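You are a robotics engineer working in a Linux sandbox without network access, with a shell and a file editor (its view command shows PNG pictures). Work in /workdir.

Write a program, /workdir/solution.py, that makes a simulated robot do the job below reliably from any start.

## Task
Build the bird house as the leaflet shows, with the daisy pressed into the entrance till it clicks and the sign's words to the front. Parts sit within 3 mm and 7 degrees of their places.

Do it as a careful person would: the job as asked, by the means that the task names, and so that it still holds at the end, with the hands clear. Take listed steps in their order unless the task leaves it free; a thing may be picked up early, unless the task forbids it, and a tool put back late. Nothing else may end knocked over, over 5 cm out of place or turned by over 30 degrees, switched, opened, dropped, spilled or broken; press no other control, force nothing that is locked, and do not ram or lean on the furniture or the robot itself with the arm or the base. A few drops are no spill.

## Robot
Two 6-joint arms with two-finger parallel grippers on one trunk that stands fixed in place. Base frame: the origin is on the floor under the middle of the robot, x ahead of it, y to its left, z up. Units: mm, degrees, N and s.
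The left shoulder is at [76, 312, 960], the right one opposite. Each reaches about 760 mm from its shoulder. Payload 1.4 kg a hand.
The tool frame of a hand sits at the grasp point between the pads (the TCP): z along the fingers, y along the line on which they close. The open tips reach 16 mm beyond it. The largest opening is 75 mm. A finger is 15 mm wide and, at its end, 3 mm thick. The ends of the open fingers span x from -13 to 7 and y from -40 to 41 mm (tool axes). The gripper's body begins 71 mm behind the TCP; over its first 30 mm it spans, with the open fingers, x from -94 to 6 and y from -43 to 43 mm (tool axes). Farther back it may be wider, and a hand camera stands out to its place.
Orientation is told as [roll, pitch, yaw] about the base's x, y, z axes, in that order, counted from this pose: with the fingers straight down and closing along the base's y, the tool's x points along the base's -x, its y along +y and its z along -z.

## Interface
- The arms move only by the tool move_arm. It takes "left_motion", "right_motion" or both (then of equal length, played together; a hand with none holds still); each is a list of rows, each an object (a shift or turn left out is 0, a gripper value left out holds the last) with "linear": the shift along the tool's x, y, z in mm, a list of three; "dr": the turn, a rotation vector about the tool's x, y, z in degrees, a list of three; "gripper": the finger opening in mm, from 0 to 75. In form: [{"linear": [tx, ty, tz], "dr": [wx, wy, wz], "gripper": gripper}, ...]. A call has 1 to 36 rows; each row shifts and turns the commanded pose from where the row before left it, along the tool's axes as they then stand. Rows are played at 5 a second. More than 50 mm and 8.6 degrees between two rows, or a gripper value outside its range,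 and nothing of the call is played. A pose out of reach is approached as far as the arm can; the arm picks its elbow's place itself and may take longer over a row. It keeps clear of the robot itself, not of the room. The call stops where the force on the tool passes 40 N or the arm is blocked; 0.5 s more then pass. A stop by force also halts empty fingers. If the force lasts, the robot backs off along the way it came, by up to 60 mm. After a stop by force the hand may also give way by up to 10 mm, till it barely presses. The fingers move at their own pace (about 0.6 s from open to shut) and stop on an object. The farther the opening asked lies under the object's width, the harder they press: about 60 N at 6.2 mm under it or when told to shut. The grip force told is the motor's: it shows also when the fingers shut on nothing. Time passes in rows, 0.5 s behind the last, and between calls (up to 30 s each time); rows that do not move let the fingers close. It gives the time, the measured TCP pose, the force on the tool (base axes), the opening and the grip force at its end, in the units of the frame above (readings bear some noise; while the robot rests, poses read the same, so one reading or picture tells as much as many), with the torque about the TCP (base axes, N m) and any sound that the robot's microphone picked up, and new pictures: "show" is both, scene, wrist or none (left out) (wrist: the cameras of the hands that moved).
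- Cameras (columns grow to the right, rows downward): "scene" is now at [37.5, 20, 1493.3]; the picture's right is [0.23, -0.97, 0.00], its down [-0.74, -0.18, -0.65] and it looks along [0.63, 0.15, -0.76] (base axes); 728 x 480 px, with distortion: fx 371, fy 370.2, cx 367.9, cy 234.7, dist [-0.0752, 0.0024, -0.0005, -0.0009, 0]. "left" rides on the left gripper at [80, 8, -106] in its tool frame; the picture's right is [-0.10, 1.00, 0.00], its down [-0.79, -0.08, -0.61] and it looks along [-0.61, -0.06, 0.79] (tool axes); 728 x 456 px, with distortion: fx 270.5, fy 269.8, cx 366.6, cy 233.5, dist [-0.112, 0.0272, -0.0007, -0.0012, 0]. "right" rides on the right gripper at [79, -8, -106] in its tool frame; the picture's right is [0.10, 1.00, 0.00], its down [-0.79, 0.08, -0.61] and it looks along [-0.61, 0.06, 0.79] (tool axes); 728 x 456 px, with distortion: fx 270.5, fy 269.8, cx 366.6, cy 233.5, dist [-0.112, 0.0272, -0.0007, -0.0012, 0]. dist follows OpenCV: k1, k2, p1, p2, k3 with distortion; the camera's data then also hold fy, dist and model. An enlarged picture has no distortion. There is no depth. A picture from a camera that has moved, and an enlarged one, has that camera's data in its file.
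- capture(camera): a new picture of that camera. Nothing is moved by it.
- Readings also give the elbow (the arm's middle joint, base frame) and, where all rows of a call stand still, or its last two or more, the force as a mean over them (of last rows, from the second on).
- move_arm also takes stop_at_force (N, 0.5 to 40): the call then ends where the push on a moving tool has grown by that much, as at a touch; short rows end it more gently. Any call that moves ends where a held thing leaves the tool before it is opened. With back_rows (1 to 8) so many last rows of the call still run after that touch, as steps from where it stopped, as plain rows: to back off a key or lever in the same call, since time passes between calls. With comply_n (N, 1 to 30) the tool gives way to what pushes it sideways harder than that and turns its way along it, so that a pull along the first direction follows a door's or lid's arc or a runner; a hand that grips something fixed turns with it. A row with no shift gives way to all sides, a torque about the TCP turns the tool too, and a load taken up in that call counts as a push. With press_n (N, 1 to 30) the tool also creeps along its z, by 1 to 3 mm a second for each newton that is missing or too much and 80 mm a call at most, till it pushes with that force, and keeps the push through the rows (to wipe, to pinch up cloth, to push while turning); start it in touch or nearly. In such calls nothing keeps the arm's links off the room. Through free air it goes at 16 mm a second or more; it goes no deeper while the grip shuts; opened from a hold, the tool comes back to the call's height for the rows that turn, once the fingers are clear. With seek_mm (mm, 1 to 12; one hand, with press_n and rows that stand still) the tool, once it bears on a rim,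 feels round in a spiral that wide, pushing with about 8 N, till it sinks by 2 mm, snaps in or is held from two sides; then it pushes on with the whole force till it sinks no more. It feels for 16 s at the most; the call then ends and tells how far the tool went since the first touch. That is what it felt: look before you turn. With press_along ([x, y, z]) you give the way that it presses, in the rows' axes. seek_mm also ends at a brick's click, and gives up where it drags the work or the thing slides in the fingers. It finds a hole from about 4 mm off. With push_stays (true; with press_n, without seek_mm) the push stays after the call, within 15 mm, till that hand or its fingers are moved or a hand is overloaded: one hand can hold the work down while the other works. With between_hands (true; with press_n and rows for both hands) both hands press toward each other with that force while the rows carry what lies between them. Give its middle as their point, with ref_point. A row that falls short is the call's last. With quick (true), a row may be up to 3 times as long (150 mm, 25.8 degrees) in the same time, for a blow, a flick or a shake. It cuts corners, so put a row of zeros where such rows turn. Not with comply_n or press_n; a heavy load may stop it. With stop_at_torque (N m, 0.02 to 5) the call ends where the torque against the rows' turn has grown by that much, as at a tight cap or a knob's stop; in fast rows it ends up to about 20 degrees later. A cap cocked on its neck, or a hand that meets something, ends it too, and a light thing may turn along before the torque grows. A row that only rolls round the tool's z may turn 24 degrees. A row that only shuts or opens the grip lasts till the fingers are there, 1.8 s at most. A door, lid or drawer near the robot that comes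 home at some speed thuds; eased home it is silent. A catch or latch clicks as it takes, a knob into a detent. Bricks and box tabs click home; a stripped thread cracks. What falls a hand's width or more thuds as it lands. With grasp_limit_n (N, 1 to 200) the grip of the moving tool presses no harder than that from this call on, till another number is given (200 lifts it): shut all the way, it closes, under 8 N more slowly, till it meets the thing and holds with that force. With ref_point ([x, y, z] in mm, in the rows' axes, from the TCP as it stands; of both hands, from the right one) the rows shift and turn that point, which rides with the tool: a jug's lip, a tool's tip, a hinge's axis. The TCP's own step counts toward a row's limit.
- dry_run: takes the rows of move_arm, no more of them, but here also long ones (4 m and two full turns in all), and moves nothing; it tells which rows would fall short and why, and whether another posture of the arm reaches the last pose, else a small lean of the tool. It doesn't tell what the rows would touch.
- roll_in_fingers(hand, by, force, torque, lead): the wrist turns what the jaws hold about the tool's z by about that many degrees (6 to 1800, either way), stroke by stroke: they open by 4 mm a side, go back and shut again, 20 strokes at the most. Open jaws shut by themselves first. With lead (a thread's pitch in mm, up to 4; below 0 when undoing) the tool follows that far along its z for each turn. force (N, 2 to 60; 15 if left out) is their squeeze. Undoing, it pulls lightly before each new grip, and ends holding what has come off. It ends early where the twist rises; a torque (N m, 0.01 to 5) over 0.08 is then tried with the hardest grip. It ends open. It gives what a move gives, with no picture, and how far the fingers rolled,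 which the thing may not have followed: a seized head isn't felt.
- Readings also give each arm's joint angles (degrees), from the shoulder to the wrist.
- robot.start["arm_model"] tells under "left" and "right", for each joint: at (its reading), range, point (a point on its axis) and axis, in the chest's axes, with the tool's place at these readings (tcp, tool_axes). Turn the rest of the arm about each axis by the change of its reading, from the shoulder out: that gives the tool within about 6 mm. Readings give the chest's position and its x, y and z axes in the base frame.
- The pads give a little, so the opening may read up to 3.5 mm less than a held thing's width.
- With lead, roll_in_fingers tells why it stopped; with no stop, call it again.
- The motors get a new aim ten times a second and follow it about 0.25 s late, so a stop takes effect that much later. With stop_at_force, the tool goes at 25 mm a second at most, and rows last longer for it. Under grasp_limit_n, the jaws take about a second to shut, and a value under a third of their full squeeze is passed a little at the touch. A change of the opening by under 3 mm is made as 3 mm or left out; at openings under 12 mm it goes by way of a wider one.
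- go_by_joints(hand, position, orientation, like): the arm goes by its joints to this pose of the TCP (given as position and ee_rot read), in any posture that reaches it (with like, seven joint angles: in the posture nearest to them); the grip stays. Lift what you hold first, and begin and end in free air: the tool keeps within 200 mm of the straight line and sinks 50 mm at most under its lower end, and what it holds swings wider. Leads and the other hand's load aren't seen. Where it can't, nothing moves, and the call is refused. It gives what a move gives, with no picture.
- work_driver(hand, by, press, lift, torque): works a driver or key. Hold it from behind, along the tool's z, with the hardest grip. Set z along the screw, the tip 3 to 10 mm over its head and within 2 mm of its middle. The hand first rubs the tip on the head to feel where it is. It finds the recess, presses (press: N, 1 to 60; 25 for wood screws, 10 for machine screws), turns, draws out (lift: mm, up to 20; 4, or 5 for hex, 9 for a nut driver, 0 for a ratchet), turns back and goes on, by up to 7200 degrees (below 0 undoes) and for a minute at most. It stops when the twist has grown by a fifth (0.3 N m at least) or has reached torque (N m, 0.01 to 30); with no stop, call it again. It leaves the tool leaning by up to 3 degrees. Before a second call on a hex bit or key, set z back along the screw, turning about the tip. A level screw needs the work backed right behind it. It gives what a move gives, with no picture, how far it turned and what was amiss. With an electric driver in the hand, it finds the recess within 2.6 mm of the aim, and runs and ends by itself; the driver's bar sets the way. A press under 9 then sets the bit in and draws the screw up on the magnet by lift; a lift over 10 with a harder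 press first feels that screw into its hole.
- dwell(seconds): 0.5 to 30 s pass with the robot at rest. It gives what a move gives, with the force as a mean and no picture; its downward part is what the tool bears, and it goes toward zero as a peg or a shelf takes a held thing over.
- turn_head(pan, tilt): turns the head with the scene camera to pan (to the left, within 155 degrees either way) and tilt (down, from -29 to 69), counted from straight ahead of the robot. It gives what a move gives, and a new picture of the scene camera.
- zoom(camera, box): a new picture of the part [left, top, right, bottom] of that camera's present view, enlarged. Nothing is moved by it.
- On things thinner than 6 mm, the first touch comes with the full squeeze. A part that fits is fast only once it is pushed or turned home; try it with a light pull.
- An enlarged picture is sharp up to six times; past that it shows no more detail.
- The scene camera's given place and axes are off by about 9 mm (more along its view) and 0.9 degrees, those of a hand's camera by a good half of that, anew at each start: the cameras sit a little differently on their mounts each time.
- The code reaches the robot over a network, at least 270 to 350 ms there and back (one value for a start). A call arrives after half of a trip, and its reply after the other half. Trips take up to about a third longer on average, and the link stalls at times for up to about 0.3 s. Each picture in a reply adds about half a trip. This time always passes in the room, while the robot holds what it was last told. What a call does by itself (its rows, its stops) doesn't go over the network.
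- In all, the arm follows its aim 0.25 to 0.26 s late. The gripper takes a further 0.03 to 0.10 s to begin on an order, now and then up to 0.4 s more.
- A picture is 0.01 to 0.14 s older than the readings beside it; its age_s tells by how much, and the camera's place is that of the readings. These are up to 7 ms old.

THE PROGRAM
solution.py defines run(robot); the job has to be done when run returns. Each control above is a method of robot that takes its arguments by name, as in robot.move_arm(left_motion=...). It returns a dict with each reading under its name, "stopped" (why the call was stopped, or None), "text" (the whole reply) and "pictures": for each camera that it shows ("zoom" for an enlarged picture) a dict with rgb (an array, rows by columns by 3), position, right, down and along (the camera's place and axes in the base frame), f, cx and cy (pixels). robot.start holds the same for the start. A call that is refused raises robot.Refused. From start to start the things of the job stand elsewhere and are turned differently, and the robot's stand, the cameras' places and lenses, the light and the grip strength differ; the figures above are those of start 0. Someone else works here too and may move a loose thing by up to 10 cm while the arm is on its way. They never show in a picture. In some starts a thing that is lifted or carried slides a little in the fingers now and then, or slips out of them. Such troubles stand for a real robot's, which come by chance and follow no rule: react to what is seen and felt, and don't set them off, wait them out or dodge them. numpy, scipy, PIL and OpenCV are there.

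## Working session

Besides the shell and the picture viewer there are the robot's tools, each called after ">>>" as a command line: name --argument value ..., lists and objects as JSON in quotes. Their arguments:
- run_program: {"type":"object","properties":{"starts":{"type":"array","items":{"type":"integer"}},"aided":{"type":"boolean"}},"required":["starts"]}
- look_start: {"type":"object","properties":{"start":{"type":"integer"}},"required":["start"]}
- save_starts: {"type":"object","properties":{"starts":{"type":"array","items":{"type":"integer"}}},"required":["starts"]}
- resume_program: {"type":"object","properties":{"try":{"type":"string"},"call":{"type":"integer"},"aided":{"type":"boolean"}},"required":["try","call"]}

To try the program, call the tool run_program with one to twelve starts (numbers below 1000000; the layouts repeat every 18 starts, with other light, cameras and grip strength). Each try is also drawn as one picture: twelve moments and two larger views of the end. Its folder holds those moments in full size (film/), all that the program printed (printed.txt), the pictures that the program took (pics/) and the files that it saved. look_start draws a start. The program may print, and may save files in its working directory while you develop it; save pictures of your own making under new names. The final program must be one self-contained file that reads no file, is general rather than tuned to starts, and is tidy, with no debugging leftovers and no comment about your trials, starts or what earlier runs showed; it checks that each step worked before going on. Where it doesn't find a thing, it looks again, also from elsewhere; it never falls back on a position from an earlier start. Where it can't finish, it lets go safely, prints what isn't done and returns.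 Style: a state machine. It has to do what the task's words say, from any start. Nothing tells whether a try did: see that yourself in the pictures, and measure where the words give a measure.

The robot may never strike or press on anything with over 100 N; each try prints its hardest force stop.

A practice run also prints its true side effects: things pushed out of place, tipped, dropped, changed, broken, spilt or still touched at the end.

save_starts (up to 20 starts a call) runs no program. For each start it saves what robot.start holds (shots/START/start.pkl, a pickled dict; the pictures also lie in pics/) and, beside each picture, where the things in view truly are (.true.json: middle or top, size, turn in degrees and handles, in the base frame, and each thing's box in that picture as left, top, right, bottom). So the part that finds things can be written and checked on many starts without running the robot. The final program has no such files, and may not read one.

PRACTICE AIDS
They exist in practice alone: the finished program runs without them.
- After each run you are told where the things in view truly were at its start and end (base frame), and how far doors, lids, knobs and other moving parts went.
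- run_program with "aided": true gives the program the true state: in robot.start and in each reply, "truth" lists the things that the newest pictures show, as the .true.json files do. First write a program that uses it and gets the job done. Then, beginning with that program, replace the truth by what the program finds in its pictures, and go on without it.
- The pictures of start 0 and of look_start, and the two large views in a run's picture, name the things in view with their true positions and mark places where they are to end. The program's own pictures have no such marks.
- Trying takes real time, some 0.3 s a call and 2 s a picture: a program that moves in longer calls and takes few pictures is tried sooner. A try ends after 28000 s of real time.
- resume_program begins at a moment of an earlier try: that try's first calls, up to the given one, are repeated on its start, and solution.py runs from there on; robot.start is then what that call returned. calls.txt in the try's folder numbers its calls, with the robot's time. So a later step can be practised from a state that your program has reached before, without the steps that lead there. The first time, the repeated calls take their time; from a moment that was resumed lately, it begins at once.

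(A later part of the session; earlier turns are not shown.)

```bash
cd /workdir && cat src/a_geometry.py src/b_vision.py
```

```text
import collections
import dataclasses
import functools
import itertools
import re

import cv2
import numpy as np
from scipy.spatial.transform import Rotation

X, Y, Z = np.eye(3)


class Trouble(Exception):
    """Something is not as it should be; the job goes on from a new look at the table."""


# ---------------------------------------------------------------- poses (4 x 4 matrices, mm and degrees)

def frame(rotation=None, place=(0, 0, 0)):
    T = np.eye(4)
    if rotation is not None:
        T[:3, :3] = rotation
    T[:3, 3] = place
    return T


def shift(*v):
    return frame(None, np.ravel(v))


def turn(vector):
    """The pose that turns by a rotation vector."""
    return frame(cv2.Rodrigues(np.radians(np.asarray(vector, float)))[0])


def standing(x, y, z, yaw):
    return shift(x, y, z) @ turn(Z * yaw)


def inv(T):
    return frame(T[:3, :3].T, -T[:3, :3].T @ T[:3, 3])


def apply(T, points):
    return np.asarray(points, float) @ T[:3, :3].T + T[:3, 3]


def rotvec(T):
    return Rotation.from_matrix(T[:3, :3]).as_rotvec(degrees=True)


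def yaw_of(T):
    return np.degrees(np.arctan2(T[1, 0], T[0, 0]))


def wrap(angle, period=360):
    return (angle + period / 2) % period - period / 2


def norm(v):
    return np.linalg.norm(v, axis=-1)


def unit(v):
    return v / np.maximum(norm(v), 1e-9)[..., None]


def nudge(six):
    """The pose of a small shift (first three) and turn (last three)."""
    return shift(six[:3]) @ turn(six[3:])


def offset(A, B):
    """The shift and turn from A to B, in A's axes."""
    D = inv(A) @ B
    return np.r_[D[:3, 3], rotvec(D)]


def between(A, B, share):
    return A @ nudge(offset(A, B) * share)


def about(point, T):
    """The motion T, done about a point."""
    return shift(point) @ T @ shift(-np.asarray(point, float))


DOWN = frame(np.diag([-1.0, 1.0, -1.0]))


def tool_pose(place, yaw=0.0, tilt=0.0):
    """The fingers point down, tilted about their closing line toward the heading yaw."""
    return standing(*place, yaw) @ turn(-Y * tilt) @ DOWN


# ---------------------------------------------------------------- shapes

def rectangle(w, h, x=0.0, y=0.0):
    return np.array([(-1, -1), (1, -1), (1, 1), (-1, 1)]) * (w / 2, h / 2) + (x, y)


def oval(w, h, x=0.0, y=0.0, corners=32):
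    a = np.arange(corners) * 2 * np.pi / corners
    return np.c_[np.cos(a) * w / 2 + x, np.sin(a) * h / 2 + y]


def ring(outer, inner):
    a, b = oval(outer, outer), oval(inner, inner)
    return np.r_[a, a[:1], b[:1], b[::-1]]


class Prism:
    """An outline (anticlockwise) drawn out along the z of its own pose; one with no depth is a flat mark."""

    def __init__(self, outline, low, high, pose=None, fillet=0.0):
        self.outline, self.low, self.high, self.fillet = np.asarray(outline, float), low, high, fillet
        self.pose = np.eye(4) if pose is None else pose
        self.back = inv(self.pose)

    def moved(self, pose):
        return Prism(self.outline, self.low, self.high, pose @ self.pose, self.fillet)

    def edges(self):
        """Rows of start, end and the normals of the two faces that meet there."""
        a = self.outline
        b = np.roll(a, -1, 0)
        n = len(a)
        out = np.c_[unit((b - a)[:, ::-1] * (1, -1)), np.zeros(n)]
        up = np.tile(Z, (n, 1))
        a0, b0, a1, b1 = (np.c_[p, np.full(n, z)] for z in (self.low, self.high) for p in (a, b))
        rows = [(a1, b1, up, up)] if self.low == self.high else [
            (a1, b1, up, out), (a0, b0, -up, out), (a0, a1, out, np.roll(out, 1, 0))]
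        rows = np.concatenate([np.stack(r, 1) for r in rows]) @ self.pose[:3, :3].T
        rows[:, :2] += self.pose[:3, 3]
        return rows

    def depth(self, points):
        """Roughly the distance of points from the surface, below 0 inside."""
        p = apply(self.back, points)
        a = self.outline
        e = np.roll(a, -1, 0) - a
        d = p[:, None, :2] - a
        t = np.clip((d * e).sum(2) / (e * e).sum(1), 0, 1)
        side = norm(d - t[..., None] * e).min(1) * np.where(self.holds(p[:, :2]), -1, 1)
        end = np.maximum(self.low - p[:, 2], p[:, 2] - self.high)
        return np.hypot(np.maximum(side, 0), np.maximum(end, 0)) + np.minimum(np.maximum(side, end), 0)

    def holds(self, p):
        a, b = self.outline, np.roll(self.outline, -1, 0)
        spans = (a[:, 1] > p[:, 1:]) != (b[:, 1] > p[:, 1:])
        slope = (b[:, 0] - a[:, 0]) / (b[:, 1] - a[:, 1] + 1e-12)
        return (spans & (p[:, :1] < a[:, 0] + (p[:, 1:] - a[:, 1]) * slope)).sum(1) % 2 == 1

    def hides(self, eye, points):
        """Which points it hides from the eye."""
        eye, p = apply(self.back, eye), apply(self.back, points)
        ray = p - eye
        dz = np.where(np.abs(ray[:, 2]) < 1e-9, 1e-9, ray[:, 2])
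        t = np.sort(np.c_[(self.low - eye[2]) / dz, (self.high - eye[2]) / dz], 1).clip(0, 1)
        near, far = (eye[:2] + ray[:, :2] * t[:, k:k + 1] for k in (0, 1))
        a = self.outline
        hit = (t[:, 1] > t[:, 0]) & (np.maximum(near, far) > a.min(0)).all(1)
        hit &= (np.minimum(near, far) < a.max(0)).all(1)
        if hit.any():
            near, way = near[hit], (far - near)[hit]
            e = np.roll(a, -1, 0) - a
            d = a - near[:, None]
            cross = way[:, :1] * e[:, 1] - way[:, 1:] * e[:, 0] + 1e-12
            s = (d[..., 0] * e[:, 1] - d[..., 1] * e[:, 0]) / cross
            u = (d[..., 0] * way[:, 1:] - d[..., 1] * way[:, :1]) / cross
            hit[hit] = ((s >= 0) & (s <= 1) & (u >= 0) & (u <= 1)).any(1) | self.holds(near)
        return hit


def block(w, d, low, high, x=0.0, y=0.0):
    return Prism(rectangle(w, d, x, y), low, high)


UPRIGHT = turn(X * 90)


def slab(outline, thick, y=0.0, fillet=0.0):
    """An outline in x and z, with its thickness along y."""
    return Prism(outline, -y - thick / 2, -y + thick / 2, UPRIGHT, fillet)


def mark(outline, height, pose=None):
    return Prism(outline, height, height, pose)


class Shape:
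    """A rigid thing: solid prisms and flat marks, with points spread along all its edges.

    A blunt or filleted edge shows only where it is part of the silhouette.
    """

    def __init__(self, solids, marks=(), spacing=3.0):
        self.solids, self.marks = list(solids), list(marks)
        rows = np.concatenate([p.edges() for p in self.solids + self.marks])
        fillet = np.concatenate([np.full(len(p.edges()), p.fillet) for p in self.solids + self.marks])
        lengths = norm(rows[:, 1] - rows[:, 0])
        bend = (rows[:, 2] * rows[:, 3]).sum(1)
        rounded = ((bend > 0.75) | (fillet > 0)) & (bend < 0.999999)
        counts = np.maximum(np.where((lengths > 3.5) & (spacing < 4), 3, 1), np.round(lengths / spacing)).astype(int)
        edge = np.repeat(np.arange(len(rows)), counts)
        share = np.concatenate([(np.arange(n) + 0.5) / n for n in counts])
        a, b, n1, n2 = rows[edge].transpose(1, 0, 2)
        points = a + (b - a) * share[:, None]
        keep = np.ones(len(points), bool)
        for solid in self.solids:
            keep &= solid.depth(points + 0.05 * (n1 + n2)) > 0
        self.points, self.along = points[keep], unit(b - a)[keep]
        self.normals = np.stack([n1, n2], 1)[keep]
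        self.share = (np.minimum(lengths / spacing, 1.5 * np.sqrt(lengths / spacing)) / counts)[edge][keep]
        self.rounded, self.fillet = rounded[edge][keep], fillet[edge][keep, None]
        self.cores = self.points - self.fillet * ((n1 + n2) / (1 + bend[edge, None]))[keep]
        self.middle = (self.points.min(0) + self.points.max(0)) / 2
        self.radius = norm(self.points - self.middle).max()

    def hides(self, pose, eye, points):
        back = inv(pose)
        eye, points = apply(back, eye), apply(back, points)
        hidden = np.zeros(len(points), bool)
        ray = unit(points - eye)
        near = norm(np.cross(ray, self.middle - eye)) < self.radius + 1
        if near.any():
            hidden[near] = np.any([solid.hides(eye, points[near]) for solid in self.solids], 0)
        return hidden

    def distance(self, pose, points):
        points = apply(inv(pose), points)
        return np.min([solid.depth(points) for solid in self.solids], 0)


# ---------------------------------------------------------------- pictures and fitting shapes to them

# Turns the logarithms of red, green and blue into brightness and two colour contrasts, alike in any light.
TONES = np.float32([(1 / 3, 1 / 3, 1 / 3), (-2, 2, 0), (0.6, 0.6, -1.2)]).T


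class View:
    """One picture with its camera."""

    def __init__(self, picture):
        self.rgb = np.asarray(picture["rgb"])
        self.height, self.width = self.rgb.shape[:2]
        axes = np.array([picture["right"], picture["down"], picture["along"]]).T
        self.pose = frame(Rotation.from_matrix(axes).as_matrix(), picture["position"])
        self.focal = np.array([picture["f"], picture.get("fy", picture["f"])])
        self.centre = np.array([picture["cx"], picture["cy"]])
        self.dist = np.array(picture.get("dist", [0.0] * 5), float)
        self.layers = {}

    def pixels(self, points):
        """Where points, given in the camera's axes, show."""
        depth = np.maximum(points[..., 2], 1.0)
        x, y = (points[..., 0] / depth).clip(-2.5, 2.5), (points[..., 1] / depth).clip(-2.5, 2.5)
        k1, k2, p1, p2, k3 = self.dist
        r2 = x * x + y * y
        gain = 1 + r2 * (k1 + r2 * (k2 + r2 * k3))
        u = x * gain + 2 * p1 * x * y + p2 * (r2 + 2 * x * x)
        v = y * gain + 2 * p2 * x * y + p1 * (r2 + 2 * y * y)
        return np.stack([u, v], -1) * self.focal + self.centre

    def project(self, points):
        return self.pixels(apply(inv(self.pose), points))

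    def rays(self, pixels):
        """The lines of sight through pixels, in the base frame."""
        p = (np.asarray(pixels, float).reshape(-1, 1, 2) - self.centre) / self.focal
        p = cv2.undistortPoints(p, np.eye(3), self.dist)[:, 0]
        return unit(np.c_[p, np.ones(len(p))]) @ self.pose[:3, :3].T

    def on_level(self, pixels, z):
        rays, eye = self.rays(pixels), self.pose[:3, 3]
        return eye + rays * ((z - eye[2]) / rays[:, 2])[:, None]

    def inside(self, pixels, margin=3):
        return ((pixels > margin) & (pixels < (self.width - 1 - margin, self.height - 1 - margin))).all(-1)

    def soft(self, blur):
        if blur not in self.layers:
            self.layers[blur] = cv2.GaussianBlur(self.rgb.astype(np.float32), (0, 0), blur) + 25
        return self.layers[blur]

    def sample(self, image, pixels):
        shape = pixels.shape[:-1]
        flat = pixels.reshape(-1, 2).astype(np.float32)
        flat = np.pad(flat, ((0, -len(flat) % 512), (0, 0))).reshape(-1, 512, 2)
        values = cv2.remap(image, flat, None, cv2.INTER_LINEAR, borderMode=cv2.BORDER_REPLICATE)
        return values.reshape(-1, *image.shape[2:])[:int(np.prod(shape))].reshape(*shape, *image.shape[2:])


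class Outline:
    """The edge points of a shape that a view shows, with the way in which they move in it."""

    def __init__(self, view, shape, pose, cover=(), only=None):
        self.view = view
        local = inv(view.pose) @ pose
        eye = inv(local)[:3, 3]
        sight = unit(eye - shape.points)
        facing = (shape.normals * sight[:, None]).sum(2)
        keep = (facing.max(1) > 0.02) & ~(shape.rounded & (facing.min(1) > 0))
        rim = np.cross(sight, shape.along)
        keep &= norm(rim) > 0.15
        seen = apply(local, shape.points)
        keep &= view.inside(view.pixels(seen)) & (seen[:, 2] > 20)
        if only is not None:
            keep &= only(shape.points)
        index = np.flatnonzero(keep)
        lifted = shape.points[index] + 0.12 * shape.normals[index].sum(1) + 0.3 * sight[index]
        shown = ~shape.hides(np.eye(4), eye, lifted)
        lifted = apply(pose, lifted)
        for other, other_pose in cover:
            shown &= ~other.hides(other_pose, view.pose[:3, 3], lifted)
        index = index[shown]
        rim = unit(rim) * np.sign((rim * shape.normals.sum(1)).sum(1, keepdims=True))
        self.points = (shape.cores + shape.fillet * rim)[index]
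        self.share, self.along = shape.share[index], shape.along[index]
        self.place(pose)

    def place(self, pose):
        local = inv(self.view.pose) @ pose
        self.pixels = self.view.pixels(apply(local, self.points))
        self.tangent = unit(self.view.pixels(apply(local, self.points + 0.2 * self.along)) - self.pixels)
        self.normal = self.tangent[:, ::-1] * (1, -1)
        self.local = local

    def moves(self, pose):
        """How far each point moves across its edge when the shape goes to another pose."""
        pixels = self.view.pixels(apply(inv(self.view.pose) @ pose, self.points))
        return ((pixels - self.pixels) * self.normal).sum(1)

    def profile(self, reach, blur, step=1.0):
        """The strength of an edge at each distance across each point."""
        steps = np.arange(-round(reach / step) - 1, round(reach / step) + 2) * step
        across = self.pixels[:, None] + steps[:, None] * self.normal[:, None]
        image = self.view.soft(blur)
        rgb = sum(self.view.sample(image, across + k * blur * self.tangent[:, None]) for k in (-2, 0, 2)) / 3
        level = rgb.mean(1, keepdims=True) if reach < 16 else rgb[:, 1:-1]
        strength = norm((rgb[:, 2:] - rgb[:, :-2]) / level @ TONES) / (2 * step) * np.hypot(blur, 0.9) * 2.5
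        return steps[1:-1], strength * self.view.inside(across[:, 1:-1], 1)

    def match(self, reach, blur):
        """For each point the distance to the likeliest edge, and how clear that edge is (0 to 1)."""
        step = max(0.5, blur / 2)
        steps, strength = self.profile(reach + step, blur, step)
        left, mid, right = strength[:, :-2], strength[:, 1:-1], strength[:, 2:]
        clear = mid ** 2 / (mid ** 2 + FAINT_EDGE ** 2)
        merit = ((mid >= left) & (mid > right)) * clear * mid ** 0.25 * np.exp(-(steps[1:-1] / reach) ** 2)
        rows, best = np.arange(len(mid)), merit.argmax(1)
        left, mid, right = left[rows, best], mid[rows, best], right[rows, best]
        fine = (0.5 * (left - right) / np.minimum(left - 2 * mid + right, -1e-9)).clip(-1, 1)
        return steps[1:-1][best] + fine * step, clear[rows, best] * (merit[rows, best] > 0)


FAINT_EDGE = 0.07


class Fit:
    """Fits unknowns so that shapes meet the edges in pictures.

    Each item is (view, shape, a function from the unknowns to the shape's pose, what may cover it, which points
    count). The spread tells how far each unknown may lie from zero.
    """

    def __init__(self, items, spread):
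        self.items = [tuple(item) + ((), None)[len(item) - 3:] for item in items]
        self.spread = np.array(spread, float)
        self.value = np.zeros(len(self.spread))
        self.support, self.shown, self.merit = 0.0, 0.0, -1.0

    def outlines(self):
        found = [(Outline(view, shape, pose(self.value), cover, only), pose)
                 for view, shape, pose, cover, only in self.items]
        return [(outline, pose) for outline, pose in found if len(outline.points)]

    def slopes(self, outlines):
        steps = np.diag(np.minimum(self.spread, 1.0) * 0.02)
        return np.concatenate([np.array([outline.moves(pose(self.value + step)) / step.sum() for step in steps]).T
                               for outline, pose in outlines])

    def search(self, trials, blur):
        """Goes to that one of many changes of the unknowns at which most edges are met."""
        outlines = self.outlines()
        if not outlines:
            return self
        pick = slice(None, None, 1 + sum(len(o.points) for o, _ in outlines) // 500)
        moves = np.float32(self.slopes(outlines)[pick]) @ np.float32(trials).T / (blur / 2)
        reach = min(int(np.abs(moves).max()) + 1, 300)
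        strength = np.concatenate([o.profile(reach * blur / 2, blur, blur / 2)[1] for o, _ in outlines])[pick]
        share = np.concatenate([o.share for o, _ in outlines])[pick]
        clear = strength / (strength + 3 * FAINT_EDGE)
        clear = (clear - cv2.blur(clear, (21, 1))) * share[:, None]
        columns = (moves + reach + 0.5).astype(int).clip(0, 2 * reach)
        merit = np.take_along_axis(clear, columns, 1).sum(0) / share.sum()
        merit -= 0.002 * (((self.value + trials) / self.spread) ** 2).sum(1)
        self.value, self.merit = self.value + trials[merit.argmax()], merit.max()
        return self

    def refine(self, reaches=(8, 5, 3, 2, 2)):
        for reach in reaches:
            outlines = self.outlines()
            if not outlines:
                self.support, self.shown = 0.0, 0.0
                return self
            blur = 0.8 if reach < 4 else 1.4 if reach < 10 else 2.4
            gap, clear = np.concatenate([o.match(reach, blur) for o, _ in outlines], 1)
            share = np.concatenate([o.share for o, _ in outlines])
            slopes = self.slopes(outlines)
            change = np.zeros(len(self.value))
            for scale in reach * np.array([1.0, 0.6, 0.4, 0.3, 0.3]):
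                rest = gap - slopes @ change
                weight = share * clear / (1 + (rest / scale) ** 2) ** 2 / (2 * scale) ** 2
                normal = slopes.T @ (slopes * weight[:, None]) + np.diag(self.spread ** -2)
                change = np.linalg.solve(normal, slopes.T @ (weight * gap) - self.value / self.spread ** 2)
            self.value = self.value + change
            met = share * clear * (np.abs(gap - slopes @ change) < 1.0)
            self.support, self.shown = met.sum() / max(share.sum(), 20), share.sum()
        return self


def grid(*axes):
    """All combinations of values; each axis is (half its range, its step), or None for zero alone."""
    ranges = [[0.0] if axis is None else np.arange(-round(axis[0] / axis[1]), round(axis[0] / axis[1]) + 1) * axis[1]
              for axis in axes]
    return np.stack(np.meshgrid(*ranges, indexing="ij"), -1).reshape(-1, len(axes))


Sighting = collections.namedtuple("Sighting", "pose support shown")


def locate(views, shape, guesses, spread, span=None, cover=(), axes=None):
    """Fits a shape near a guessed pose, or near the best of several.

    It shifts and turns in the given axes, or else about its middle. The span is the grid that is searched in the
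    first view; further views add detail.
    """
    def begin(guess):
        pivot = shift(apply(guess, shape.middle)) if axes is None else axes
        local = inv(pivot) @ guess
        fit = Fit([(views[0], shape, lambda v: pivot @ nudge(v) @ local, cover)], spread)
        return fit.search(trials, 2.0) if span else fit

    def finish(fit):
        fit.refine((10, 7, 5, 3, 2) if span else (5, 3, 2))
        fit.items = [(view, *fit.items[0][1:]) for view in views]
        fit.refine((5, 3, 2, 2) if len(views) > 1 else (2,))
        return Sighting(fit.items[0][2](fit.value), fit.support, fit.shown)

    trials = grid(*span) if span else None
    fits = sorted(map(begin, np.reshape(guesses, (-1, 4, 4))), key=lambda fit: -fit.merit)
    return max(map(finish, fits[:4]), key=lambda seen: seen.support)


def better(likely, other, margin=0.1):
    """The likelier of two sightings, unless the other fits clearly better."""
    return other if other.support > likely.support + margin else likely


def across(view, pose, reach, step, swing, turn_step):
    """The span of shifts across the line of sight to a pose, and of turns about the upright."""
    along = np.abs(np.reshape(pose, (-1, 4, 4))[0, :3, 3] - view.pose[:3, 3]).argmax()
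    return *[None if axis == along else (reach, step) for axis in range(3)], None, None, (swing, turn_step)


def locate_widely(view, shape, pose, doubt, cover):
    """Fits a plate or a board that may be 40 mm and 6 degrees from the pose, times the doubt."""
    spread = np.array((20, 20, 12, 4, 4, 5)) * doubt
    guesses = [shift(step * doubt) @ pose for step in grid((28, 28), (28, 28), (12, 12))]
    seen = locate([view], shape, guesses, spread, across(view, pose, *np.array((14, 2, 6, 2)) * doubt), cover)
    if seen.support > 0.8:
        return seen
    guesses = [seen.pose @ nudge(step * doubt) for step in grid(None, None, (6, 6), (3, 3), (3, 3), None)]
    return better(seen, locate([view], shape, guesses, spread / 2, across(view, pose, 6, 1, 3, 1), cover), 0)
```

```bash
cd /workdir && cat src/c_parts.py src/d_arm.py
```

```text
# ---------------------------------------------------------------- the kit
# Each part has x to its right and y to its back, and its origin where it bears on what carries it.

def mirrored(half):
    """A whole outline from its right half, which is listed from the bottom up."""
    return list(half) + [(-x, z) for x, z in half[::-1] if x]


def peg(width, thick, length, taper=0.8):
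    return slab(mirrored([(width / 2 - taper, -length), (width / 2, 2.5 - length), (width / 2, 0)]), thick)


def on_faces(outline, thick):
    return [mark(outline, side * thick / 2, UPRIGHT) for side in (-1, 1)]


POST_HOLES = [(42, 64), (-42, 64), (42, -20), (-42, -20)]
PLATE = Shape([block(200, 160, -16, 0)],
              [mark(rectangle(13, 13, x, y), 0) for x, y in POST_HOLES]
              + [mark(rectangle(41, 5, x, -68), 0) for x in (-60, 60)] + [mark(rectangle(9, 5, -73.5, -46), 0)]
              + [mark(oval(24, 13, x, y, 20), 0) for x, y in ((2, -38), (-2, -54), (2, -70))])

POST_SIDE = np.array([(10, -10, 0), (10, -2.6, 0), (5.7, -2.6, 0), (5.7, 2.6, 0), (10, 2.6, 0)])
POST = Shape([Prism(np.concatenate([apply(turn(Z * 90 * k), POST_SIDE)[:, :2] for k in range(4)]), 0, 100),
              peg(12, 12, 11)], (), 2.5)
WALL = Shape([slab(mirrored([(34, 0), (35.5, 3), (35.5, 97), (34, 100)]), 4)], (), 2.5)
GABLE_OUTLINE = mirrored([(34, 0), (35.5, 3), (35.5, 119), (0, 154)])
GABLE = Shape([slab(GABLE_OUTLINE, 4)], (), 2.5)
ENTRANCE_HEIGHT = 84
ENTRANCE = Shape([slab(GABLE_OUTLINE, 4)],
                 [rim for size in (25, 28, 39) for rim in on_faces(oval(size, size, 0, ENTRANCE_HEIGHT), 4)], 2.5)
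PICKET = np.array(mirrored([(5, 0), (5, 33), (0, 40)]))
FENCE = Shape([slab(PICKET + (x, 0), 5) for x in (-24, -8, 8, 24)]
              + [block(64, 4, low, low + 7) for low in (0, 20)] + [peg(40, 4, 11)], (), 1.5)
SIGN = Shape([peg(8, 4, 11.5), block(15, 11, 0, 4), block(12, 4, 4, 46), slab(oval(48, 32, 0, 60), 6)], (), 1.5)
BIRD = Shape([Prism(oval(4, 4, corners=16), -11.5, -10), Prism(oval(6, 6, corners=16), -10, 0),
              Prism(oval(12, 12, corners=16), 0, 3.6, fillet=0.3), slab(oval(30, 22, 0, 13.9), 14, fillet=2),
              slab(oval(14, 14, 11.4, 26.7), 12, fillet=1.2),
              slab([(17.5, 24.1), (25.5, 26.5), (17.5, 29.3)], 4, fillet=0.3),
              slab([(-12.4, 12.9), (-7.4, 20.1), (-23.2, 31.3), (-28.3, 24.1)], 6, fillet=0.8)],
             on_faces(oval(2.4, 2.4, 12.9, 28.6, 8), 12), 1.2)
PETAL = oval(16, 12.4, 19.3, 0, 16)
DAISY = Shape([Prism(ring(24, 17), -9, 0), Prism(ring(30, 17), 0, 15)]
              + [Prism(PETAL, 0, 3, turn(Z * 45 * k)) for k in range(8)], (), 1.5)
ROOF_SLOPE = [(0, 0), (66, -66), (69.5, -62.5), (3.5, 3.5)]
ROOF = Shape([slab(ROOF_SLOPE, 122), slab([(-x, z) for x, z in ROOF_SLOPE[::-1]], 122), block(14, 122, 2, 26),
              block(12, 78, -17.5, -4)], [mark(rectangle(6.4, 6.4), 26)])

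BOARD = Shape([block(280, 300, -6, 0)], (), 6)
TABLE_TOP, BOARD_TOP, PLATE_TOP = 750.0, 756.0, 766.0

# Colours, as the two contrasts of View.tones less those of the table.
LAWN, BROWN, GREEN, WHITE = (0.47, 0.17), (-0.39, 0.32), (0.2, 0.14), (0.03, -0.09)
PINK, BLUE, YELLOW = (-0.3, 0.0), (0.6, -0.5), (-0.22, 0.8)


@dataclasses.dataclass(eq=False)
class Grasp:
    """The hand's pose in a part's frame, and the part's width between the fingers; low ones touch the table."""
    hand: np.ndarray
    width: float
    tilt: float = 0.0
    cost: float = 0.0
    low: bool = False


def grasps(point, closing, width, depth=6.0, cost=0.0, turns=(0, 180), tilts=range(-120, 121, 10)):
    """Ways for the hand to hold a point of a part, at many tilts; closing is the heading of the closing line."""
    return [Grasp(tool_pose(point, closing - 90 + flip, tilt) @ shift(0, 0, -depth), width, tilt, cost)
            for flip in turns for tilt in tilts]


def tip_grasps(point, width, thick, cost, turns=(0, 180)):
    """Ways to hold a part across its width with the fingers' corners alone, as it lies on one of its faces."""
    found = []
    for flip, side, slant in itertools.product(turns, (-1, 1), range(-50, 51, 10)):
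        tilt, down = side * (90 - slant), apply(turn(Z * (flip - 90)), side * X)
        hand = tool_pose(point, flip - 90, tilt) @ shift(side * 3.5 * np.sign(slant), 0, -13.5)
        lowest = ((apply(hand, [(-6, 0, 16), (6, 0, 16)]) - point) @ down).max()
        found.append(Grasp(shift(down * (thick / 2 - 1.7 - lowest)) @ hand, width, tilt, cost, True))
    return found


def ranked(holds, tilt, leeway=30):
    """The grasps, with a cost for straying from a tilt, best first."""
    return sorted((dataclasses.replace(g, cost=g.cost + (abs(g.tilt - tilt) / leeway) ** 1.5) for g in holds),
                  key=lambda g: g.cost)


def hull(*solids):
    return Shape(solids, (), 9)


def lying(height, middle, sides=(90, -90)):
    """A part's poses on its faces, about the point of the table under its middle."""
    return [shift(0, 0, height) @ turn(X * side) @ shift(0, 0, -middle) for side in sides]


class Kind:
    """A kind of part.

    shape, solid: its look and its rough solid; patch: the part of it that has the colour. twins: in how many turns about its z it is the same.
    rests: its poses on a flat top. mouth: its points that first meet its place, sink mm before it is home.
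    slack: how far these may be off in x and y. wobble: how far it may sit off its place (mm and degrees).
    tilt: the hand's tilt that suits it best.
    """

    def __init__(self, name, shape, solid, colour, twins, rests, mouth, sink, slack, wobble, holds, tilt=25,
                 patch=None, rolls=False):
        self.rolls = rolls
        self.name, self.shape, self.solid, self.colour, self.rests = name, shape, solid, colour, rests
        self.mouth, self.sink, self.slack, self.wobble = np.array(mouth, float), sink, np.array(slack), wobble
        self.twins = [turn(Z * 360 * k / twins) for k in range(twins)]
        self.grasps = ranked(holds, tilt)
        self.balls = np.c_[solid.points, np.zeros(len(solid.points))]
        self.patch = solid if patch is None else hull(*shape.solids[patch])


PEG_WOBBLE, PANEL_WOBBLE = (0.5, 0.5, 0.5, 1, 1, 3), (0.8, 0.6, 0.5, 1, 0.8, 1)
PANEL_MOUTH = [(-34, 0, 0), (34, 0, 0)]
GABLE_SOLID = hull(slab(mirrored([(35.5, 0), (35.5, 119), (0, 154)]), 4))


def gable_grasps(turns):
    return (grasps((0, 0, 126), 90, 4, turns=turns) + grasps((0, 0, 112), 90, 4, 6, 0.2, turns)
            + grasps((0, 0, 112), 0, 71, 9, 1.5, turns) + tip_grasps((0, 0, 112), 71, 4, 4, turns))


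A_POST = Kind("post", POST, hull(block(20, 20, 0, 100), block(12, 12, -11, 0)), WHITE, 4,
              lying(10, 50, (90,)) + [shift(0, 0, 11)], [(0, 0, -11)], 11, (0.5, 0.5), PEG_WOBBLE,
              grasps((0, 0, 80), 90, 20, 3, turns=(0,)) + grasps((0, 0, 80), 90, 20, 11, 2, (0,)))
A_WALL = Kind("side wall", WALL, hull(block(71, 4, 0, 100)), GREEN, 2,
              lying(2, 50, (90,)), PANEL_MOUTH, 100, (1.3, 0.45), PANEL_WOBBLE,
              grasps((0, 0, 82), 90, 4, turns=(0,)) + grasps((0, 0, 89), 90, 4, 6, 0.4, (0,))
              + grasps((-12, 0, 87), 90, 4, 6, 0.8) + tip_grasps((0, 0, 85), 71, 4, 4, (0,)))
A_GABLE = Kind("plain gable", GABLE, GABLE_SOLID, GREEN, 2,
               lying(2, 70, (90,)), PANEL_MOUTH, 100, (1.3, 0.45), PANEL_WOBBLE, gable_grasps((0,)))
AN_ENTRANCE = Kind("entrance gable", ENTRANCE, GABLE_SOLID, GREEN, 1,
                   lying(2, 70), PANEL_MOUTH, 100, (1.3, 0.45), PANEL_WOBBLE, gable_grasps((0, 180)))
A_DAISY = Kind("daisy", DAISY, hull(Prism(oval(24, 24, corners=8), -9, 0), Prism(oval(55, 55, corners=12), 0, 2),
                                    Prism(oval(30, 30, corners=24), 0, 15)), YELLOW, 8,
               [shift(0, 0, 9), shift(0, 0, 15) @ turn(X * 180)], [(0, 0, -9)], 9, (0.5, 0.5), PEG_WOBBLE,
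               [g for closing in (0, 15, 30) for g in grasps((0, 0, 9.7), closing, 30, 12, turns=(0,))], 0,
               slice(1, 2), True)
A_SIGN = Kind("sign", SIGN, hull(block(8, 4, -11.5, 0), block(15, 11, 0, 4), block(12, 4, 4, 46),
                                 slab(oval(48, 32, 0, 60, 12), 6)), PINK, 1,
              lying(4.3, 35), [(0, 0, -11.5)], 11.5, (0.7, 0.4), PEG_WOBBLE,
              grasps((0, 0, 60), 90, 6, 6, 1) + grasps((-12, 0, 63), 90, 6, 6, 1.2) + grasps((0, 0, 60), 0, 48, 5)
              + tip_grasps((0, 0, 60), 48, 6, 4), patch=slice(3, 4))
A_FENCE = Kind("fence", FENCE, hull(block(64, 5, 0, 27), block(58, 5, 27, 40), block(40, 4, -11, 0)), WHITE, 2,
               lying(2.5, 15, (90,)), [(-19, 0, -11), (19, 0, -11)], 11, (0.7, 0.4), (0.5, 0.5, 0.5, 2, 0.5, 1),
               grasps((0, 0, 24), 90, 5, 6, 0.5, (0,)) + grasps((0, 0, 23.5), 0, 64, 7, 0, (0,), range(-60, 61, 5))
               + [g for x in (12, 22) for g in grasps((x, 0, 26), 90, 5, 8, 0.5 + x / 40)]
               + tip_grasps((0, 0, 23.5), 64, 5, 4, (0,)))
A_ROOF = Kind("roof", ROOF, hull(*ROOF.solids), WHITE, 2,
              [shift(0, 0, 66)], [(0, -39, -17.5), (0, 39, -17.5)], 17.5, (2.0, 0.7), (1, 1, 1, 1.5, 2, 1.5),
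              grasps((0, 0, 13), 0, 14, 11, turns=(0,)))
A_BIRD = Kind("bird", BIRD, hull(block(6, 6, -11, 0), block(12, 12, 0, 4), slab(oval(30, 21, 0, 14, 8), 14),
                                 block(14, 12, 20, 34, 12), block(53, 6, 22, 30, -1)), BLUE, 1,
              [shift(0, 0, 11.5)] + lying(7, 14), [(0, 0, -11.5)], 11.5, (0.5, 0.5), (0.5, 0.5, 0.5, 2, 2, 4),
              grasps((0, 0, 15), 90, 14, 8) + grasps((-1.2, 0, 25.5), 0, 53, 7, 1.0)
              + tip_grasps((-1.2, 0, 25.5), 53, 14, 2), patch=slice(3, 7), rolls=True)

STEADYING = ranked(grasps((0, 0, 131), 90, 4), 70, 15)

# The leaflet's steps: each part, its place on the plate, and the earlier steps whose parts guide it there.
Step = collections.namedtuple("Step", "kind slot guides")
STEPS = [Step(A_POST, shift(x, y, 0), ()) for x, y in POST_HOLES] + [
    Step(A_WALL, standing(42, 22, 0, 90), (2, 0)), Step(A_WALL, standing(-42, 22, 0, 90), (3, 1)),
    Step(A_GABLE, shift(0, 64, 0), (1, 0)), Step(AN_ENTRANCE, shift(0, -20, 0), (3, 2)),
    Step(A_DAISY, shift(0, -22, ENTRANCE_HEIGHT) @ UPRIGHT, (7,)), Step(A_SIGN, shift(-73.5, -46, 0), ()),
    Step(A_FENCE, shift(-60, -68, 0), ()), Step(A_FENCE, shift(60, -68, 0), ()),
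    Step(A_ROOF, shift(0, 22, 154), (7, 6)), Step(A_BIRD, shift(0, 22, 180), (12,))]

# The holders on the two boards: the part that each carries, its place, its hole's width and depth, and its height.
HOLDERS = {"left": [(A_POST, (x, -110, 12), (13, 13, 12)) for x in (105, 35, -35, -105)]
           + [(A_WALL, (x, -20, 0), (73, 5, 20)) for x in (65, -65)]
           + [(A_GABLE, (-65, 90, 0), (73, 5, 20)), (AN_ENTRANCE, (65, 90, 0), (73, 5, 20))],
           "right": [(A_SIGN, (95, -30, 12), (9, 5, 12)), (A_BIRD, (100, 85, 12), (6.4, 6.4, 12))]
           + [(A_FENCE, (x, -110, 12), (41, 5, 12)) for x in (-85, 15)]}


def holder(place, size):
    (x, y, _), (w, d, h) = place, size
    return Shape([block(w + 12, d + 12, 0, h, x, y)],
                 [mark(rectangle(w, d, x, y), h), mark(rectangle(w + 12.2, d + 12.2, x, y), 0.1)], 1.5)


def board(holders):
    shapes = [holder(place, size) for _, place, size in holders]
    return Shape(BOARD.solids + [shape.solids[0] for shape in shapes], sum((shape.marks for shape in shapes), []), 5)


BOARDS = {side: board(holders) for side, holders in HOLDERS.items()}


# ---------------------------------------------------------------- arms

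JOINTS = [0, 1, 3, 4, 5, 6]
STIFFNESS = np.array([80, 80, 80, 15, 10, 10])  # N m per radian
FINEST = 5.0  # pixels per mm, beyond which no picture is enlarged
STAND_CORNER = np.array([142, 423, 894])
BODY_BALLS = np.array([(x, y, z, 11) for x in np.linspace(-87, -1, 6) for y in np.linspace(-36, 36, 5)
                       for z in (-68, -94)]
                      + [(-44, 0, -120, 50), (-44, 0, -160, 55), (90, 0, -118, 28), (60, 0, -122, 16),
                         (30, 0, -125, 16)])


def placed(balls, poses):
    """Balls (x, y, z, radius) at each of several poses."""
    poses = np.array(poses).reshape(-1, 4, 4)
    centres = balls[:, :3] @ poses[:, :3, :3].swapaxes(1, 2) + poses[:, None, :3, 3]
    return np.concatenate([centres, np.broadcast_to(balls[:, 3:], centres.shape[:2] + (1,))], 2)


def with_forearm(balls, tools, points):
    """A hand's balls and those of its forearm, for tool poses and the joints' points that go with them."""
    share = np.linspace(0, 1, 5)[:, None]
    forearm = points[:, 2:3] * (1 - share) + points[:, 3:4] * share
    return np.concatenate([placed(balls, tools), np.concatenate([forearm, np.full((len(tools), 5, 1), 52)], 2)], 1)


class Chain:
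    """The joints of one arm."""

    def __init__(self, model, chest):
        self.rest = np.array(model["at"])[JOINTS]
        self.range = np.array(model["range"])[JOINTS]
        self.points = np.array(model["point"])[JOINTS] + chest
        self.axes = unit(np.array(model["axis"])[JOINTS])
        self.tool = frame(Rotation.from_matrix(np.array(model["tool_axes"]).T).as_matrix(), model["tcp"] + chest)
        self.skews = np.array([np.cross(np.eye(3), axis) for axis in self.axes])
        self.squares = self.skews @ self.skews

    def forward(self, joints):
        """Tool poses, and the joints' points and axes, for rows of joint angles."""
        angles = np.radians(joints - self.rest)[..., None, None]
        turns = np.eye(3) + np.sin(angles) * self.skews + (1 - np.cos(angles)) * self.squares
        links = np.tile(np.eye(4), (len(joints), 6, 1, 1))
        links[..., :3, :3] = turns
        links[..., :3, 3] = self.points - np.einsum("njab,jb->nja", turns, self.points)
        for k in range(1, 6):
            links[:, k] = links[:, k - 1] @ links[:, k]
        points = np.einsum("njab,jb->nja", links[..., :3, :3], self.points) + links[..., :3, 3]
        return links[:, 5] @ self.tool, points, np.einsum("njab,jb->nja", links[..., :3, :3], self.axes)

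    def solve(self, poses):
        """Joint angles for tool poses, and how far each misses its pose."""
        poses = np.array(poses).reshape(-1, 4, 4)
        side = self.axes[0, 2]
        away = poses[:, :3, 3] - self.points[0]
        heading = np.degrees(np.arctan2(away[:, 1], away[:, 0]))
        twist = wrap(np.degrees(np.arctan2(-poses[:, 0, 1], poses[:, 1, 1])) - heading)
        joints = np.tile([0.0, 50.0, 75.0, 35.0, 90.0, 0.0], (len(poses), 1))
        joints[:, 0], joints[:, 5] = side * heading, -side * twist
        for _ in range(16):
            tools, points, axes = self.forward(joints)
            miss = np.c_[poses[:, :3, 3] - tools[:, :3, 3],
                         200 * Rotation.from_matrix(poses[:, :3, :3] @ tools[:, :3, :3].swapaxes(1, 2)).as_rotvec()]
            if norm(miss).max() < 0.05:
                break
            slopes = np.concatenate([np.cross(axes, tools[:, None, :3, 3] - points), 200 * axes], 2)
            step = np.degrees(np.linalg.solve(slopes @ slopes.swapaxes(1, 2) + 40 * np.eye(6),
                                              slopes @ miss[..., None]))[..., 0]
            joints += step * np.minimum(1, 25 / (np.abs(step).max(1, keepdims=True) + 1e-9))
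        return joints, norm(miss)

    def room(self, joints):
        """What is left to the ends of the joints' ways, to the stretched arm and to the robot's own stand."""
        balls = with_forearm(BODY_BALLS, *self.forward(joints)[:2])
        to_stand = norm((np.abs(balls[..., :3]) - STAND_CORNER).clip(0)) - balls[..., 3] - 10
        return np.c_[joints - self.range[:, 0], self.range[:, 1] - joints, (joints[:, 2] - 15) / 2, to_stand].min(1)

    def raised(self, joints, lift, fold=0):
        """A higher posture, and with fold one that is nearer to the shoulder."""
        return (joints + (0, -lift - fold, fold, lift, 0, 0)).clip(*(self.range + (5, -5)).T)


SIDEWAYS = frame(np.array([Y, Z, X]).T)
FINGER_FACE = np.array([(0.6, 14.7), (2.55, 14.7), (7.7, -12.7), (22.15, -46.5), (0.6, -46.5)])
FINGER_MARKS = {side: Shape([], [mark(FINGER_FACE * (side, 1), 6.0, SIDEWAYS)], 1.0) for side in (-1, 1)}
FINGER_PROFILE = np.array([(-0.7, 17), (3.5, 17), (9, -12), (24.5, -47), (26, -62), (1, -62)])
FINGER_BLADE = np.array([(7, 17), (-7, 17), (-52, -33), (-88, -55), (-88, -62), (7, -62)])
FINGERS = {side: Shape([Prism(FINGER_PROFILE * (side, 1), -6, 7, SIDEWAYS), slab(FINGER_BLADE, 4, 1.5 * side)], (), 50)
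           for side in (-1, 1)}
PALM = Shape([block(102, 90, -90, -59, -43)], (), 50)


def finger_rim(points):
    return (points[:, 2] > -45) & ((np.abs(points[:, 1]) > 1) | (points[:, 2] > 14.6))


class Arm:
    """One arm with its hand and camera. It learns where the hand truly is from what that camera sees.

    The unknowns are six joint offsets, six joint gains, a shift of the shoulder and a shift and turn of the tool.
    """

    SPREAD = np.r_[1.3, 1, 1, 3, 3, 3, [0.5] * 6, 12, 12, 4, [2.5] * 3, [0.4] * 3]
    NOISE = np.r_[[0.9] * 3, [0.18] * 3]

    def __init__(self, link, name):
        start = link.robot.start
        self.link, self.name, self.side = link, name, 1 if name == "left" else -1
        self.chain = Chain(start["arm_model"][name], np.array(start["chest position"]))
        self.shoulder = self.chain.points[0]
        self.lens = View(start["pictures"][name])
        self.mount = inv(self.read) @ self.lens.pose
        self.errors, self.covariance = np.zeros(len(self.SPREAD)), np.diag(self.SPREAD ** 2)
        self.aim = self.read

    def reading(self, key):
        return self.link.latest[f"{self.name}_{key}"]

    @property
    def read(self):
        angles = Rotation.from_euler("xyz", self.reading("ee_rot"), degrees=True)
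        return frame(angles.as_matrix(), self.reading("position")) @ DOWN

    @property
    def joints(self):
        return np.array(self.reading("joint angles"))[JOINTS]

    @property
    def gap(self):
        return self.reading("finger_gap")

    @property
    def force(self):
        return np.array(self.reading("force"))

    @property
    def pose(self):
        return self.model(self.read, self.joints, self.errors)

    @property
    def lag(self):
        """Where the aim lies, seen from the hand."""
        return inv(self.read) @ self.aim

    def bent(self, joints, errors):
        return joints + errors[:6] + errors[6:12] * (joints - (0, 40, 70, 50, 90, 0)) / 50

    def model(self, read, joints, errors):
        plain, true = self.chain.forward(np.array([joints, self.bent(joints, errors)]))[0]
        return shift(errors[12:15]) @ true @ inv(plain) @ read @ nudge(errors[15:])

    def forward(self, joints):
        """True tool poses, and the joints' points and axes, for rows of joint readings."""
        tools, points, axes = self.chain.forward(self.bent(joints, self.errors))
        return shift(self.errors[12:15]) @ tools @ nudge(self.errors[15:]), points + self.errors[12:15], axes

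    def solve(self, goals):
        """Joint readings for true poses, and for each the room that the arm has left there."""
        joints, miss = self.chain.solve(shift(-self.errors[12:15]) @ np.array(goals) @ inv(nudge(self.errors[15:])))
        joints = 2 * joints - self.bent(joints, self.errors)
        return joints, np.where(miss < 1, self.chain.room(joints), -20 - miss)

    def reads_for(self, goals):
        """The readings at which the hand is truly at the goals."""
        joints = self.solve(goals)[0]
        return [read @ inv(self.model(read, q, self.errors)) @ goal
                for goal, q, read in zip(goals, joints, self.chain.forward(joints)[0])]

    def strain(self, force, point=None):
        """The lead of the aim at which the soft joints exert a force (through a point) and no twist."""
        joints = self.joints
        tools, points, axes = self.forward(joints[None])
        levers = ((tools[0, :3, 3] if point is None else point) - points[0]) / 1000
        bend = np.degrees(np.cross(axes[0], levers) @ force / STIFFNESS)
        here, there = self.chain.forward(np.array([joints, joints + bend]))[0]
        return inv(here) @ there

    def learn(self, pose, doubt=1.0):
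        """Takes in that the hand has been seen at this pose; the doubt scales the noise of that sighting."""
        read, joints = self.read, self.joints
        for _ in range(2):
            guess = self.model(read, joints, self.errors)
            slopes = np.array([offset(guess, self.model(read, joints, self.errors + step)) / 0.1
                               for step in np.eye(len(self.errors)) * 0.1]).T
            spread = slopes @ self.covariance @ slopes.T + np.diag(2 * (doubt * self.NOISE) ** 2)
            gain = self.covariance @ slopes.T @ np.linalg.inv(spread)
            self.errors = self.errors + gain @ offset(guess, pose)
            self.covariance = self.covariance - gain @ slopes @ self.covariance
        self.covariance += np.diag((0.02 * self.SPREAD) ** 2)

    def cover(self, pose=np.eye(4)):
        """What of the hand may hide things from its camera."""
        return [(FINGERS[s], pose @ shift(0, s * self.gap / 2, 0)) for s in (-1, 1)] + [(PALM, pose)]

    def sees(self, pose, points):
        """Which points lie in the camera's view while the hand is at a pose."""
        return self.lens.inside(self.lens.pixels(apply(inv(pose @ self.mount), points)), 14)

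    def picture(self, points=None, margin=12):
        """A picture, placed in the tool's frame; enlarged so that it holds the points (in that frame) if given."""
        if points is None:
            view = self.link.capture(self.name)
        else:
            view = self.link.enlarge(self.name, self.lens, apply(inv(self.mount), points), margin)
        view.pose = self.mount
        return view

    def calibrate(self):
        """Finds where the camera sits on the hand, from the outline of the fingers at two openings."""
        items, given = [], self.mount
        for opening in (20, 75):
            self.grip(opening)
            view = self.picture([(6, y, z) for y in (-45, 45) for z in (16, -30)])
            items += [(view, FINGER_MARKS[s], lambda v, at=shift(0, s * self.gap / 2, 0):
                       given @ inv(nudge(v)) @ inv(given) @ at, (), finger_rim) for s in (-1, 1)]
        fit = Fit(items, [5, 5, 8, 0.4, 0.4, 0.4])
        fit.search(grid((11, 0.6), (11, 0.6), (18, 1.5), None, None, None), 2.4).refine((12, 8, 5, 3, 2, 2))
        if fit.support > 0.5:
            self.mount = given @ nudge(fit.value)
        return fit.support > 0.5

    def rows(self, reads, speed):
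        """Rows that take the aim through poses, starting and ending gently."""
        poses = [self.aim] + list(reads)
        lengths = [max(norm(d[:3]) / speed, norm(d[3:]) / min(7.5, speed / 3.5), 1e-6)
                   for d in map(offset, poses[:-1], poses[1:])]
        counts = np.maximum(1, np.ceil(lengths)).astype(int)
        steps = []
        for k, count in enumerate(counts):
            marks = list(np.arange(1, count + 1) / count)
            if k == 0 and lengths[k] > 0.9:
                marks.insert(0, 0.35 / count)
            if k == len(counts) - 1 and lengths[k] > 0.9:
                marks.insert(-1, 1 - 0.3 / count)
            steps += [between(poses[k], poses[k + 1], share) for share in marks]
        return steps

    def motion(self, steps):
        return [{"linear": d[:3].tolist(), "dr": d[3:].tolist()} for d in map(offset, [self.aim] + steps, steps)]

    def play(self, steps, opening=None, **options):
        """Takes the aim through these poses, one to a row where it can. Tells whether nothing stopped it."""
        steps = [between(a, b, (k + 1) / count) for a, b in zip([self.aim] + steps, steps)
                 for count in [1 + int(max(norm(offset(a, b).reshape(2, 3)) / (48, 8.3)))] for k in range(count)]
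        for first in range(0, len(steps), 36):
            part = steps[first:first + 36]
            rows = self.motion(part)
            if opening is not None:
                rows[0]["gripper"] = float(opening)
            reply = self.link.call("move_arm", **{f"{self.name}_motion": rows}, **options)
            cut = reply["stopped"] is not None or "out of reach" in reply["text"]
            self.aim = self.read if cut else part[-1]
            if cut:
                return False
        return True

    def grip(self, opening, **options):
        self.play([self.aim], opening, **options)

    def go(self, *goals, speed=30, lag=np.eye(4), **options):
        """Moves through true poses, allowing for a lag."""
        return self.play(self.rows([read @ lag for read in self.reads_for(goals)], speed), **options)

    def settle(self, goal, within=1.0):
        """Corrects the aim until the hand is at the goal."""
        wanted = self.reads_for([goal])[0]
        for _ in range(5):
            miss = offset(self.read, wanted)
            if norm(miss[:3]) < within and norm(miss[3:]) < within:
                return
            self.play(self.rows([self.aim @ nudge(miss * (1.0 if norm(miss[:3]) > 3 else 0.75))], 10))


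class Link:
    """The line to the robot; it keeps the latest readings."""

    def __init__(self, robot):
        self.robot, self.latest = robot, dict(robot.start)

    def call(self, control, **arguments):
        try:
            reply = getattr(self.robot, control)(**arguments)
        except self.robot.Refused as refusal:
            raise Trouble(f"the robot refused a call ({refusal})") from refusal
        if "left_position" in reply:
            self.latest = reply
        return reply

    def capture(self, camera):
        return View(self.call("capture", camera=camera)["pictures"][camera])

    def enlarge(self, camera, lens, points, margin):
        """An enlarged picture that holds the points, which are given in the camera's axes."""
        pixels = lens.pixels(points)
        size = np.array([lens.width, lens.height])
        low, high = (pixels.min(0) - margin).clip(0, size), (pixels.max(0) + margin).clip(0, size)
        finest = lens.focal[0] / max(np.median(points[:, 2]), 100) / FINEST
        half = size * max(((high - low) / size).max(), 1 / 6, finest) / 2
        if half[0] > 0.42 * size[0]:
            return self.capture(camera)
        middle = ((low + high) / 2).clip(half, size - half)
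        box = [int(round(v)) for v in (*(middle - half), *(middle + half))]
        return View(self.call("zoom", camera=camera, box=box)["pictures"]["zoom"])
```

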